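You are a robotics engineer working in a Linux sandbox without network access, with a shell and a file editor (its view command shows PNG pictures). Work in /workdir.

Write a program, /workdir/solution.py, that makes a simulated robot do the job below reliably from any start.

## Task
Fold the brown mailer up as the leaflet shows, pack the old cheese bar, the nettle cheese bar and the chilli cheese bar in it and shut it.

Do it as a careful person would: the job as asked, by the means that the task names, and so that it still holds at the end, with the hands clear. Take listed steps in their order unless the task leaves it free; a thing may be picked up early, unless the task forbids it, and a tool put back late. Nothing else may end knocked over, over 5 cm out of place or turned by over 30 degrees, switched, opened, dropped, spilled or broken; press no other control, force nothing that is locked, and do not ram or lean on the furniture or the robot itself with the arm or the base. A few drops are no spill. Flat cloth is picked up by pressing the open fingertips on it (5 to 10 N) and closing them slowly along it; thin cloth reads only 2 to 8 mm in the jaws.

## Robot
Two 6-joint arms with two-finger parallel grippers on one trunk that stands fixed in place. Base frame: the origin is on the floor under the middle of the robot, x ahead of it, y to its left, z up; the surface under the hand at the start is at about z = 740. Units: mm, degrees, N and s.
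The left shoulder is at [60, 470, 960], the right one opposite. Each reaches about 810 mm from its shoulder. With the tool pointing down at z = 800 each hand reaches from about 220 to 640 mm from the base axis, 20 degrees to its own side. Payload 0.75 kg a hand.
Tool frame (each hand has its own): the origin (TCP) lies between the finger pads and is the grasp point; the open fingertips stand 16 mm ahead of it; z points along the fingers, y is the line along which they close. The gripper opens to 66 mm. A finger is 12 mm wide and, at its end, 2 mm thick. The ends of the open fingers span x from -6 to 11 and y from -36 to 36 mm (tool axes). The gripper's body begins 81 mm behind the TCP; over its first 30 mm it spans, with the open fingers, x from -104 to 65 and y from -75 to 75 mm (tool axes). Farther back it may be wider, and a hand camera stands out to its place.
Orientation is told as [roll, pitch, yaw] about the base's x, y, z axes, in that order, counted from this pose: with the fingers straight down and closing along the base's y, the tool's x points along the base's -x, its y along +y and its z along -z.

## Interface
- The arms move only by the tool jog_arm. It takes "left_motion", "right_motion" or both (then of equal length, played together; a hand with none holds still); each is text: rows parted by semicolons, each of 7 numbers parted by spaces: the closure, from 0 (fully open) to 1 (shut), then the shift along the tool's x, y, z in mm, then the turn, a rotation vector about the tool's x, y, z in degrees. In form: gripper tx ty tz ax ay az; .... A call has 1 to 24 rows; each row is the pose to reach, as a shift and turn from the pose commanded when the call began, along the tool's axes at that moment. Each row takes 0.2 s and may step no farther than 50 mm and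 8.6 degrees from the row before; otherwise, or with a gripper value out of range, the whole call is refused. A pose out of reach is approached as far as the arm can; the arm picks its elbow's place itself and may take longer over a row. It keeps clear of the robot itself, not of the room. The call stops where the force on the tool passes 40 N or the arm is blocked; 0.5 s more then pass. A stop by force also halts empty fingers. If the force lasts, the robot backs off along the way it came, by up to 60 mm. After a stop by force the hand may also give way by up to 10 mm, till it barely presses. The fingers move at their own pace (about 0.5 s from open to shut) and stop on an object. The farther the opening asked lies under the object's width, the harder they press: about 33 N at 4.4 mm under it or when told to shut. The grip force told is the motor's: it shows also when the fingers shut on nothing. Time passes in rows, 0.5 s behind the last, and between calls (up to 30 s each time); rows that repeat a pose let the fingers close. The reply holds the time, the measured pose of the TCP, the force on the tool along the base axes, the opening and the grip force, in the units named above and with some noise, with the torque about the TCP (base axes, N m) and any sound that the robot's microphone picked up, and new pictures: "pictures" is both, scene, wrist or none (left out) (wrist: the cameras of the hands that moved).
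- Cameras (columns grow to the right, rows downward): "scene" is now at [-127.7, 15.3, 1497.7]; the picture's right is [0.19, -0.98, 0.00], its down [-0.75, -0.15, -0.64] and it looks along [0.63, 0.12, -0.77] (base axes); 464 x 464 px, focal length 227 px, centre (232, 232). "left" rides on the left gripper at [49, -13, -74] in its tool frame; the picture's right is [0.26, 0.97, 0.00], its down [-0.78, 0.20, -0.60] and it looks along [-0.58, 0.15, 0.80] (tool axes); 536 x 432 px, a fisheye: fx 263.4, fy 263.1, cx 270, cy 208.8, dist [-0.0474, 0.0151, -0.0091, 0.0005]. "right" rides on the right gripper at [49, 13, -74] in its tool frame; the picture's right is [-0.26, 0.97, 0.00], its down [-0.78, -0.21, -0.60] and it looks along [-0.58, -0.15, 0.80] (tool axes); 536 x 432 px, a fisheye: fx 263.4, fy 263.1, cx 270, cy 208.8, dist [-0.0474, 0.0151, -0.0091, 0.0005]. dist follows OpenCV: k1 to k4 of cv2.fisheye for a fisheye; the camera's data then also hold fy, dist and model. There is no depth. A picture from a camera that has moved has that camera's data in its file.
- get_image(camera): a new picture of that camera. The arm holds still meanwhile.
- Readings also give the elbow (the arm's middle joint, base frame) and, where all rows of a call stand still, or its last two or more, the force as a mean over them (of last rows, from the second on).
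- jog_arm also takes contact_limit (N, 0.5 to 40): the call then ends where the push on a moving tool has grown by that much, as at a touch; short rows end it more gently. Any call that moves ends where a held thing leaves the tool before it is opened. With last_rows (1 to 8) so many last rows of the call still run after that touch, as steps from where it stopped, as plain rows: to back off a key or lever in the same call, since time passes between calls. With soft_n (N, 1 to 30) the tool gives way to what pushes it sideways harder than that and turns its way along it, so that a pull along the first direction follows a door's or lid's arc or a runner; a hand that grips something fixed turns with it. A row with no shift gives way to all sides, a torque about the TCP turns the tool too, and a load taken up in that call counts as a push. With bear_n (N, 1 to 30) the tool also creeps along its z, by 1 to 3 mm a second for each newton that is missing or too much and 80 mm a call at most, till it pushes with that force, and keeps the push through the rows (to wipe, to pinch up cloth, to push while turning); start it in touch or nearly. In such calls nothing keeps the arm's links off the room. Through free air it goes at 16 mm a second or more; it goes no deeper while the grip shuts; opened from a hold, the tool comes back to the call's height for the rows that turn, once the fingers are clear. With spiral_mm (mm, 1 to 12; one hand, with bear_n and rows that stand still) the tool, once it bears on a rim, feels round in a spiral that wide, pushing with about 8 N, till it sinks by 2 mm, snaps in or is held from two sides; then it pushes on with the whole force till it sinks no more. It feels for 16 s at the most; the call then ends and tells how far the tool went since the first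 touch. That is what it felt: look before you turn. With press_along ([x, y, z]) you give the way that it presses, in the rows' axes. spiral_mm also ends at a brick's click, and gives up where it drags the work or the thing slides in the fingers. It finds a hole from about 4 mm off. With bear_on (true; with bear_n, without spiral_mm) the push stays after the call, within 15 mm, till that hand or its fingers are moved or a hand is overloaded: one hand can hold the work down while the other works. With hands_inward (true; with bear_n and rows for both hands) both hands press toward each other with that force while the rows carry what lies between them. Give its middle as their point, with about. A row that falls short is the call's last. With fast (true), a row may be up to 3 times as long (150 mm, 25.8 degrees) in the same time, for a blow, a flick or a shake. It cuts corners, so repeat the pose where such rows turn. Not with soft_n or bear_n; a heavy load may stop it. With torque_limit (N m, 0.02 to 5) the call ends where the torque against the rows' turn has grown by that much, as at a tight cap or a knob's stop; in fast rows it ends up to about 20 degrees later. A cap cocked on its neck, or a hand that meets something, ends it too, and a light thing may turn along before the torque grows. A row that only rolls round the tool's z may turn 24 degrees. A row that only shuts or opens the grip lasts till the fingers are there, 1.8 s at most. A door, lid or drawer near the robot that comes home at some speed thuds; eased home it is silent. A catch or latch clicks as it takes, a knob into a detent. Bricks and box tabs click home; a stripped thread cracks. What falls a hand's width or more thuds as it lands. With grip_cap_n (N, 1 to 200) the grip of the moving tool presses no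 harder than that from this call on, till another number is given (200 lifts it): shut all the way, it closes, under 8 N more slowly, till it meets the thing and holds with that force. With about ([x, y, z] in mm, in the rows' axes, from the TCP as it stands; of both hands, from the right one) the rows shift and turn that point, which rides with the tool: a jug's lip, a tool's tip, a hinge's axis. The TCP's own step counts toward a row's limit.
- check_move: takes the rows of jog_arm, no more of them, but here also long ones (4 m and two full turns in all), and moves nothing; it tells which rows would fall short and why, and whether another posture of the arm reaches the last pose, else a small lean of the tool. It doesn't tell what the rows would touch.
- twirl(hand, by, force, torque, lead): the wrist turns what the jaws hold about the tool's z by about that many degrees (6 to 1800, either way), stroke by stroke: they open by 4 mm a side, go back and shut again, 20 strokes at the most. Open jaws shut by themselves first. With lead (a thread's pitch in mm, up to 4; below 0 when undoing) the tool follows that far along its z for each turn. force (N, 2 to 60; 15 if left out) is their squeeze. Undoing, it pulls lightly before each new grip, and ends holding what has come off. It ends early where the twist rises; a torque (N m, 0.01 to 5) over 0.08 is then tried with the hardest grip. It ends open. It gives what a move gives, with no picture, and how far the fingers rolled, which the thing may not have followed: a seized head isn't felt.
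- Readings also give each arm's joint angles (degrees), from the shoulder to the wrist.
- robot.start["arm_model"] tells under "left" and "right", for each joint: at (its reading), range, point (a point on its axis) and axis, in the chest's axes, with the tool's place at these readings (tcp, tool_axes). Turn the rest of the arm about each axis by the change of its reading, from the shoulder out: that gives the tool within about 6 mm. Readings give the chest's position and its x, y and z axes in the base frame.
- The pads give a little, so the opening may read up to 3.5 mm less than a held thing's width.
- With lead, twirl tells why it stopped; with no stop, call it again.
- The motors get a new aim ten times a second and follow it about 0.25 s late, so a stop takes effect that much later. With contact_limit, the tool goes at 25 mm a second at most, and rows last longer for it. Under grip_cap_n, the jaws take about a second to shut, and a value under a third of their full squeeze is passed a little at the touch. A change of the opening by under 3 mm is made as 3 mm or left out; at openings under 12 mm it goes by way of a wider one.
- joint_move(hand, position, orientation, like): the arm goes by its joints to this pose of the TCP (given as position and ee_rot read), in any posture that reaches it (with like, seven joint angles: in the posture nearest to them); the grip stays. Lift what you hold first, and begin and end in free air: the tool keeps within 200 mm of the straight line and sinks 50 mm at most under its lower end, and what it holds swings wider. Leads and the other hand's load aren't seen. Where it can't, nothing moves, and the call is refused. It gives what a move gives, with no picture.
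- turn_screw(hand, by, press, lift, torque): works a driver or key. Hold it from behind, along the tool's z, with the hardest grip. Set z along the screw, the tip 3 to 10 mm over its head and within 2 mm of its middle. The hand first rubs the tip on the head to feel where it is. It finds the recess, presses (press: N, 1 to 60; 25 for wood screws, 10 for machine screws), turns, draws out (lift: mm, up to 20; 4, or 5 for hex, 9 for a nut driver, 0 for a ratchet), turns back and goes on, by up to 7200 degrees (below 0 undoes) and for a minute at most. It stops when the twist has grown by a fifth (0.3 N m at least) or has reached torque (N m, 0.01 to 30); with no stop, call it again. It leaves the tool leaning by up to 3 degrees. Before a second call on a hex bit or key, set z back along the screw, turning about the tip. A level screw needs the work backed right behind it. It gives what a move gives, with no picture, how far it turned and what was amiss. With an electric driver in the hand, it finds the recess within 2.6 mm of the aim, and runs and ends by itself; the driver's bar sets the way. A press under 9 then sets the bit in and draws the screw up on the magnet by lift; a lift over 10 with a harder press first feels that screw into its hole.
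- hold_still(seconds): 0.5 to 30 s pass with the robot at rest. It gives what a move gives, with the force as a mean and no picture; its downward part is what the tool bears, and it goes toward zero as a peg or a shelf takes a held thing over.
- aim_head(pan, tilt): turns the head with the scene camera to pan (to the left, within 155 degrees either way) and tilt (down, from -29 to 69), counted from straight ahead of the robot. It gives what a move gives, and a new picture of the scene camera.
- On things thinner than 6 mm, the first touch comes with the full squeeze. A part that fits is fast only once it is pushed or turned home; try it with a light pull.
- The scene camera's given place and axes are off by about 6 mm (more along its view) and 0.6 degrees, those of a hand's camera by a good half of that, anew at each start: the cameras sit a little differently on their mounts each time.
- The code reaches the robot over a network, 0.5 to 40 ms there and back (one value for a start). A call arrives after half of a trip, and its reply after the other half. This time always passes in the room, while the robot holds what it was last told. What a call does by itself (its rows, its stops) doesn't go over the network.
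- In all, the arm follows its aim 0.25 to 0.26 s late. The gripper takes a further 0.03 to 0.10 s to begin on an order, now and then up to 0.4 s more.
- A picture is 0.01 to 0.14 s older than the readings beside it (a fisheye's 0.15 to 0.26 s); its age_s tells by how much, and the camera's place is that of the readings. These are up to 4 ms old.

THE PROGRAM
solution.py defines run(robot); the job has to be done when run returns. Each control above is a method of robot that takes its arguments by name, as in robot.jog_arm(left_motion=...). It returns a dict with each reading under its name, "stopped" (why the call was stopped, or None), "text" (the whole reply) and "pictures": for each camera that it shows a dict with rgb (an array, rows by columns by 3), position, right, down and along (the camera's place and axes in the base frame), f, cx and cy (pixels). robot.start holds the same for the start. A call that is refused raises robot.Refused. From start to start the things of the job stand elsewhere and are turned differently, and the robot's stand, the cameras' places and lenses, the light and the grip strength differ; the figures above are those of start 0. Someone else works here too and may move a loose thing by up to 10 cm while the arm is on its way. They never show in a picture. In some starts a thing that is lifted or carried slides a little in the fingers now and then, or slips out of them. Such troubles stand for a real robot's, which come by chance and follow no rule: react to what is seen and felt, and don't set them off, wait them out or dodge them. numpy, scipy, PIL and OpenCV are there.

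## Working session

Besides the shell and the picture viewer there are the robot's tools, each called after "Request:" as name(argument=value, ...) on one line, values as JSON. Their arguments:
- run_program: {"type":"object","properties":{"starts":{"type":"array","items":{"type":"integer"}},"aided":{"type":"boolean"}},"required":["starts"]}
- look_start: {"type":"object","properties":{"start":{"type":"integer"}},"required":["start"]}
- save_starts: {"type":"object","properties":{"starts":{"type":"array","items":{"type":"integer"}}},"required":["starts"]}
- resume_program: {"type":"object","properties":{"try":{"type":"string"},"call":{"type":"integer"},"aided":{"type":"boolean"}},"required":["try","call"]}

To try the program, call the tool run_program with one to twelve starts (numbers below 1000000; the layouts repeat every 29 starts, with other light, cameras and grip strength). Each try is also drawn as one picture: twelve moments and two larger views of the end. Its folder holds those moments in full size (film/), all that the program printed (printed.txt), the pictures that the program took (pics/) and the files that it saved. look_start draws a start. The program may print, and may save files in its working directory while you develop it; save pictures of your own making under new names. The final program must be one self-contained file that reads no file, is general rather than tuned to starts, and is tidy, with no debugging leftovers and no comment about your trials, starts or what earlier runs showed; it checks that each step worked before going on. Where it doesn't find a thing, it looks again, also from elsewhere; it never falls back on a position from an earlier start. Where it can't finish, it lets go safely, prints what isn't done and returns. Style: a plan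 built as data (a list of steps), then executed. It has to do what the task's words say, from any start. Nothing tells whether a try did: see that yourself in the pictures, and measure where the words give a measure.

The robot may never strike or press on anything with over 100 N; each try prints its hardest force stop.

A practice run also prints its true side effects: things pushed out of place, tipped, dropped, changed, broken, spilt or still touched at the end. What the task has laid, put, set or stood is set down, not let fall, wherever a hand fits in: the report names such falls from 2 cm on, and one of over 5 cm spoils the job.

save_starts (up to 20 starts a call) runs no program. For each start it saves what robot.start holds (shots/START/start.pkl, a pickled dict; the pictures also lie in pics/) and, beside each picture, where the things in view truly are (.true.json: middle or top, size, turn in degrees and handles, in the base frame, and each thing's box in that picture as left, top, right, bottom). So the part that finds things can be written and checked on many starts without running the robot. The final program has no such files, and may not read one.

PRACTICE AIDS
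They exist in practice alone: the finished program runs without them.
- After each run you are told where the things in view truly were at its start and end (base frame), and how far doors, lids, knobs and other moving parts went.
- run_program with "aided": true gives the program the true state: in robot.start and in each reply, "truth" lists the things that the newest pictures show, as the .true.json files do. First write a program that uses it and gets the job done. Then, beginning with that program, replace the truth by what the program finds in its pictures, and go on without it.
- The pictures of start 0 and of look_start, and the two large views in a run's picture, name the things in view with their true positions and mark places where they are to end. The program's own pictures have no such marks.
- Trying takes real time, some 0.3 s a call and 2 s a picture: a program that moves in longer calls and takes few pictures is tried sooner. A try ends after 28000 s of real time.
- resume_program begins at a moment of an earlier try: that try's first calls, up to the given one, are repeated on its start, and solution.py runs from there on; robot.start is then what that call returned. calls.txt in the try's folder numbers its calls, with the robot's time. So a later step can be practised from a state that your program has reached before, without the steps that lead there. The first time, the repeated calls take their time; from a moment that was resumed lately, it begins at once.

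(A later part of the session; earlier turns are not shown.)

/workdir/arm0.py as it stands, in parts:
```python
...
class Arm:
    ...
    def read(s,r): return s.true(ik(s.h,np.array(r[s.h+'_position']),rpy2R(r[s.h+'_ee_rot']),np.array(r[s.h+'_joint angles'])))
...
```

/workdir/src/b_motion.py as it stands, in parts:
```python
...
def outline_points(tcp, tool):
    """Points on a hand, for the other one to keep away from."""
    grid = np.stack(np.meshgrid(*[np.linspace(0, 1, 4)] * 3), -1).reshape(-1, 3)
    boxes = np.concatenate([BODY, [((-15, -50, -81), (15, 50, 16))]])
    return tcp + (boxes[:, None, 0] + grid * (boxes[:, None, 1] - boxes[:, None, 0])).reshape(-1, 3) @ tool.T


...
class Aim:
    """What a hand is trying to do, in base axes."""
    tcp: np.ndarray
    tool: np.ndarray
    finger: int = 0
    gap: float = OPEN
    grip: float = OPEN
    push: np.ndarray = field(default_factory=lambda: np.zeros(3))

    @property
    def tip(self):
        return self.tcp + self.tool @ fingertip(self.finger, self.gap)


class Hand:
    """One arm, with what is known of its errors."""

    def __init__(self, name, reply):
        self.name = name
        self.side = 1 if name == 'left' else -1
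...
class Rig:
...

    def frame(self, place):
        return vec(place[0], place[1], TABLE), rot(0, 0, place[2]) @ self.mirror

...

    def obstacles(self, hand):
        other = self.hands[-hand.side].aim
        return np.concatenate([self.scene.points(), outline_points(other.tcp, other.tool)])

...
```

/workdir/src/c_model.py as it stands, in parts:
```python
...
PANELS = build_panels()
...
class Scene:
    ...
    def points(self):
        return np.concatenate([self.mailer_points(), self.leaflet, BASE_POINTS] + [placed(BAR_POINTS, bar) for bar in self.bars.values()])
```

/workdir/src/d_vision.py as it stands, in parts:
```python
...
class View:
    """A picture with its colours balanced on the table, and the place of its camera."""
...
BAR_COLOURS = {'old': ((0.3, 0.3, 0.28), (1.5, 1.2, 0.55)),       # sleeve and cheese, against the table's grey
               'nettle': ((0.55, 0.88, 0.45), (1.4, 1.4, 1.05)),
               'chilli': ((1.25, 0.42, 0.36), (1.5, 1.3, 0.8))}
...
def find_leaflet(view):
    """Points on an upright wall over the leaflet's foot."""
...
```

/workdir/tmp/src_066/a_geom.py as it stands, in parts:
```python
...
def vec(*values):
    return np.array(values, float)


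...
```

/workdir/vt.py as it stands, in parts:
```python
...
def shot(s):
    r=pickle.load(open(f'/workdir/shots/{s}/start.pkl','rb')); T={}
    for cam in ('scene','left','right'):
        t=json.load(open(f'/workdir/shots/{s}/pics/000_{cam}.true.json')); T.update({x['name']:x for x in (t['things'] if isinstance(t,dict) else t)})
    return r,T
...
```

Request:
run_program(starts=[19], aided=true)

```text
start 19: the program ran to its end; ended at 82 s after 80 calls; force stops 0; side effects: none; picture: runs/071_start19/film.png
truly, at the start (base frame, mm): brown mailer middle [370.0, 39.0, 741.0], turned -95.0 degrees; old cheese bar middle [411.0, 369.0, 749.0], turned -141.0 degrees; brown mailer inside top [374.0, 39.0, 743.0], turned -95.0 degrees; nettle cheese bar middle [654.0, 180.0, 749.0], turned -92.0 degrees; chilli cheese bar middle [436.0, -393.0, 749.0], turned 121.0 degrees; brown mailer left inner wall middle [387.0, 236.0, 741.0], turned to 0.0 degrees (shut 90.0, open 0.0); brown mailer left wall top middle [384.0, 204.0, 741.0], turned to 0.0 degrees (shut 90.0, open 0.0); brown mailer left outer wall middle [382.0, 172.0, 741.0], turned to -0.0 degrees (shut 90.0, open 0.0); brown mailer left back ear middle [468.0, 157.0, 741.0], turned to 0.0 degrees (shut 90.0, open 0.0); brown mailer left front ear middle [294.0, 172.0, 741.0], turned to -0.0 degrees (shut 90.0, open 0.0); brown mailer right wall top middle [356.0, -126.0, 741.0], turned to 0.0 degrees (shut 90.0, open 0.0); brown mailer right inner wall middle [353.0, -158.0, 741.0], turned to 0.0 degrees (shut 90.0, open 0.0); brown mailer right outer wall middle [359.0, -93.0, 741.0], turned to -0.0 degrees (shut 90.0, open 0.0); brown mailer right front ear middle [272.0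, -79.0, 741.0], turned to -0.0 degrees (shut 90.0, open 0.0); brown mailer left lid wing middle [556.0, 137.0, 741.0], turned to 0.0 degrees (shut 90.0, open 0.0); brown mailer right back ear middle [446.0, -94.0, 741.0], turned to 0.0 degrees (shut 90.0, open 0.0)
truly, at the end (base frame, mm): brown mailer middle [370.0, 39.0, 741.0], turned -95.0 degrees; old cheese bar middle [411.0, 369.0, 749.0], turned -141.0 degrees; brown mailer inside top [374.0, 39.0, 743.0], turned -95.0 degrees; nettle cheese bar middle [654.0, 180.0, 749.0], turned -92.0 degrees; chilli cheese bar middle [436.0, -393.0, 749.0], turned 121.0 degrees; brown mailer right inner wall middle [353.0, -158.0, 741.0], turned to 0.0 degrees (shut 90.0, open 0.0); brown mailer left inner wall middle [387.0, 236.0, 741.0], turned to 0.0 degrees (shut 90.0, open 0.0); brown mailer right wall top middle [356.0, -126.0, 741.0], turned to 0.0 degrees (shut 90.0, open 0.0); brown mailer left wall top middle [384.0, 204.0, 741.0], turned to 0.0 degrees (shut 90.0, open 0.0); brown mailer left outer wall middle [382.0, 172.0, 741.0], turned to -0.0 degrees (shut 90.0, open 0.0); brown mailer right outer wall middle [359.0, -93.0, 741.0], turned to -0.0 degrees (shut 90.0, open 0.0); brown mailer left front ear middle [294.0, 172.0, 741.0], turned to -0.0 degrees (shut 90.0, open 0.0); brown mailer right front ear middle [272.0, -79.0, 741.0], turned to -0.0 degrees (shut 90.0, open 0.0); brown mailer right back ear middle [446.0, -94.0, 741.0], turned to 0.0 degrees (shut 90.0, open 0.0); brown mailer left back ear middle [468.0, 157.0, 741.0], turned to 0.0 degrees (shut 90.0, open 0.0); brown mailer right lid wing middle [536.0, -90.0, 741.0], turned to 0.0 degrees (shut 90.0, open 0.0)
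truly, parts that move: brown mailer left inner wall turns from 90 (shut) to 0 (open) degrees: 0 at the start, 0 to 0 on the way, 0 at the end; brown mailer left wall top turns from 90 (shut) to 0 (open) degrees: 0 at the start, 0 to 0 on the way, 0 at the end; brown mailer left outer wall turns from 90 (shut) to 0 (open) degrees: -0 at the start, -0 to -0 on the way, -0 at the end; brown mailer left back ear turns from 90 (shut) to 0 (open) degrees: 0 at the start, 0 to 0 on the way, 0 at the end; brown mailer left front ear turns from 90 (shut) to 0 (open) degrees: -0 at the start, -0 to -0 on the way, -0 at the end; brown mailer right wall top turns from 90 (shut) to 0 (open) degrees: 0 at the start, 0 to 0 on the way, 0 at the end; brown mailer right inner wall turns from 90 (shut) to 0 (open) degrees: 0 at the start, 0 to 0 on the way, 0 at the end; brown mailer right outer wall turns from 90 (shut) to 0 (open) degrees: -0 at the start, -0 to -0 on the way, -0 at the end
[380.8  56.1  -6. ] {'old': array([428.8, 387.5,  45. ]), 'nettle': array([665., 196.,  90.]), 'chilli': array([ 443.3, -380.3,  120. ])} 882
calibrated 1.0 [8, 8]
81 look 370,37,-6 d0.4,-2.2,-0.5 m0.95/420 
1 (20, 40, 3) [ 2.  -0.5 -2.8]
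1 (20, 200, 3) [ 2.8 -0.9 -1.9]
1 (-25, 100, 50) [ 1.8 -1.  -2.5]
1 (87, 100, 3) [ 2.2 -0.8 -2.2]
1 (-59, 35, 3) [ 2.   0.2 -3.1]
1 (-37, 100, 42) [ 2.1  0.3 -3.1]
1 (60, 120, 100) [ 1.7 -1.6 -2.1]
-1 (20, 40, 3) [ 1.3 -0.3 -2.8]
-1 (20, 200, 3) [ 2.5  0.1 -2.5]
-1 (-25, 100, 50) [ 2.   0.  -3.1]
-1 (87, 100, 3) [ 2.1 -0.4 -2.3]
-1 (-59, 35, 3) [ 1.  0. -3.]
-1 (-37, 100, 42) [ 1.4 -0.3 -3. ]
-1 (60, 120, 100) [ 2.1 -0.9 -2.4]
```

```bash
cd /workdir && cp -r src tmp/src_071 && python3 - <<'E'
p='src/b_motion.py'; s=open(p).read()
s=s.replace('''    def frame(self, place):
''','''    @property
    def angles(self):
        """The creases' angles, with the near side's panels named as the left ones."""
        return {self.flap(name): self.scene.angles.get(name, 0) for name in PANELS}

    def flap(self, name):
        return name if isinstance(name, str) else (name[0], name[1] * self.side)

    def frame(self, place):
''')
s=s.replace('''    def obstacles(self, hand):
        other = self.hands[-hand.side].aim
        return np.concatenate([self.scene.points(), outline_points(other.tcp, other.tool)])''','''    def obstacles(self, hand):
        other = self.hands[-hand.side].aim
        return np.concatenate([self.scene.points(), outline_points(other.tcp, other.tool)])''')
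open(p,'w').write(s)
E
cat > tmp/t10.py <<'E'
exec(open('/workdir/vt.py').read())
for s in range(29):
    r,T=shot(s); m=T['brown mailer']; v=View(r['pictures']['scene']); L=find_leaflet(v); L=L[L[:,2]==740]
    print(s,'M',np.round(vec(*m['centre'][:2],m['yaw']+90)),*[np.round(vec(*T[n+' cheese bar']['centre'][:2],T[n+' cheese bar']['yaw']%180)) for n in BAR_COLOURS],'leaf x%.0f..%.0f y%.0f..%.0f'%(L[:,0].min(),L[:,0].max(),L[:,1].min(),L[:,1].max()) if len(L) else None,[k for k in T if 'mailer' not in k and 'bar' not in k])
E
python3 tmp/t10.py
```

```text
0 M [294.  18.  12.] [312. 483.  85.] [341. 338. 146.] [ 487. -175.  165.] leaf x655..676 y132..293 []
1 M [366.  64. -11.] [452. 477. 127.] [376. 352. 140.] [ 532. -184.  120.] leaf x736..742 y62..179 []
2 M [306.  81.  -7.] [346. 413. 143.] [569. 349.  44.] [ 462. -246.  104.] leaf x694..703 y152..404 []
3 M [324. -38.  -2.] [474. 174. 117.] [381. 240.  75.] [ 524. -335.  174.] leaf x664..709 y-172..44 []
4 M [369. -18. -27.] [357. 320.  35.] [590. 206.  16.] [ 488. -354.  147.] leaf x664..676 y-49..122 []
5 M [252.   9.   6.] [403. 258. 100.] [379. 394. 130.] [ 295. -309.   46.] leaf x649..652 y18..314 []
6 M [378.  -1.  32.] [444. 382.  54.] [663. 161. 120.] [ 584. -268.  122.] leaf x730..745 y-40..173 []
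7 M [374.  99. -26.] [374. 410. 154.] [506. 431. 176.] [ 487. -292.  177.] leaf x712..717 y96..182 []
8 M [311.  98.   6.] [471. 290.  21.] [474. 440.  74.] [ 297. -243.   12.] leaf x697..709 y76..335 []
9 M [ 274. -137.   23.] [424. 118. 165.] [600. 226.   7.] [ 443. -387.  146.] leaf x637..643 y-301..26 []
10 M [357. -19. -26.] [373. 386.  15.] [326. 252.  20.] [ 382. -373.  150.] leaf x697..717 y-10..218 []
11 M [342. -30.  16.] [581. 212. 157.] [538. 345. 136.] [ 528. -352.   43.] leaf x643..694 y-160..104 []
12 M [ 259. -102.   -6.] [441. 177.  48.] [337. 247.  65.] [ 308. -491.   66.] leaf x628..634 y-212..-46 []
13 M [322.  71.  -9.] [532. 283.  62.] [473. 463. 139.] [ 505. -195.  105.] leaf x655..670 y23..170 []
14 M [367. -11.  29.] [332. 313.  67.] [554. 374. 123.] [ 502. -305.  105.] leaf x700..724 y8..185 []
15 M [295. -10. -26.] [346. 326.  46.] [491. 204. 113.] [ 444. -336.   55.] leaf x667..676 y17..170 []
16 M [322.  -2.  30.] [296. 419. 153.] [514. 237.  11.] [ 487. -246.    4.] leaf x643..658 y-16..167 []
17 M [355.  78. -27.] [330. 357.  68.] [595. 220.  50.] [ 431. -345.  142.] leaf x688..688 y60..215 []
18 M [339. -81. -22.] [521. 151.  89.] [410. 226.  49.] [ 314. -443.    0.] leaf x655..658 y-237..38 []
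19 M [370.  39.  -5.] [411. 369.  39.] [654. 180.  88.] [ 436. -393.  121.] leaf x754..775 y-109..197 []
20 M [349.  52. -40.] [326. 443.  44.] [490. 349.  94.] [ 375. -298.  103.] leaf x661..676 y40..296 []
21 M [287.  14.   1.] [375. 402. 161.] [563. 276. 154.] [ 437. -252.  133.] leaf x664..670 y-33..305 []
22 M [353.  81. -10.] [450. 474.  86.] [560. 316. 177.] [ 532. -158.   78.] leaf x712..740 y46..356 []
23 M [331. -40. -20.] [501. 209.  53.] [565. 427. 161.] [ 316. -383.  159.] leaf x682..700 y-22..194 []
24 M [348. -67.   6.] [296. 201. 179.] [315. 361.  38.] [ 440. -398.  144.] leaf x679..691 y-170..134 []
25 M [321. -53. -16.] [398. 216. 112.] [301. 350.  75.] [ 443. -408.   10.] leaf x601..650 y-201..182 []
26 M [289. 158.  -8.] [540. 314.  34.] [526. 469.  80.] [ 480. -303.   97.] leaf x622..633 y90..236 []
27 M [282. -78. -20.] [533. 317.   9.] [339. 312. 156.] [ 351. -342.   39.] leaf x616..650 y-216..92 []
28 M [326.  60. -14.] [480. 418.   6.] [326. 435.  44.] [ 524. -285.   35.] leaf x706..712 y143..314 []
```

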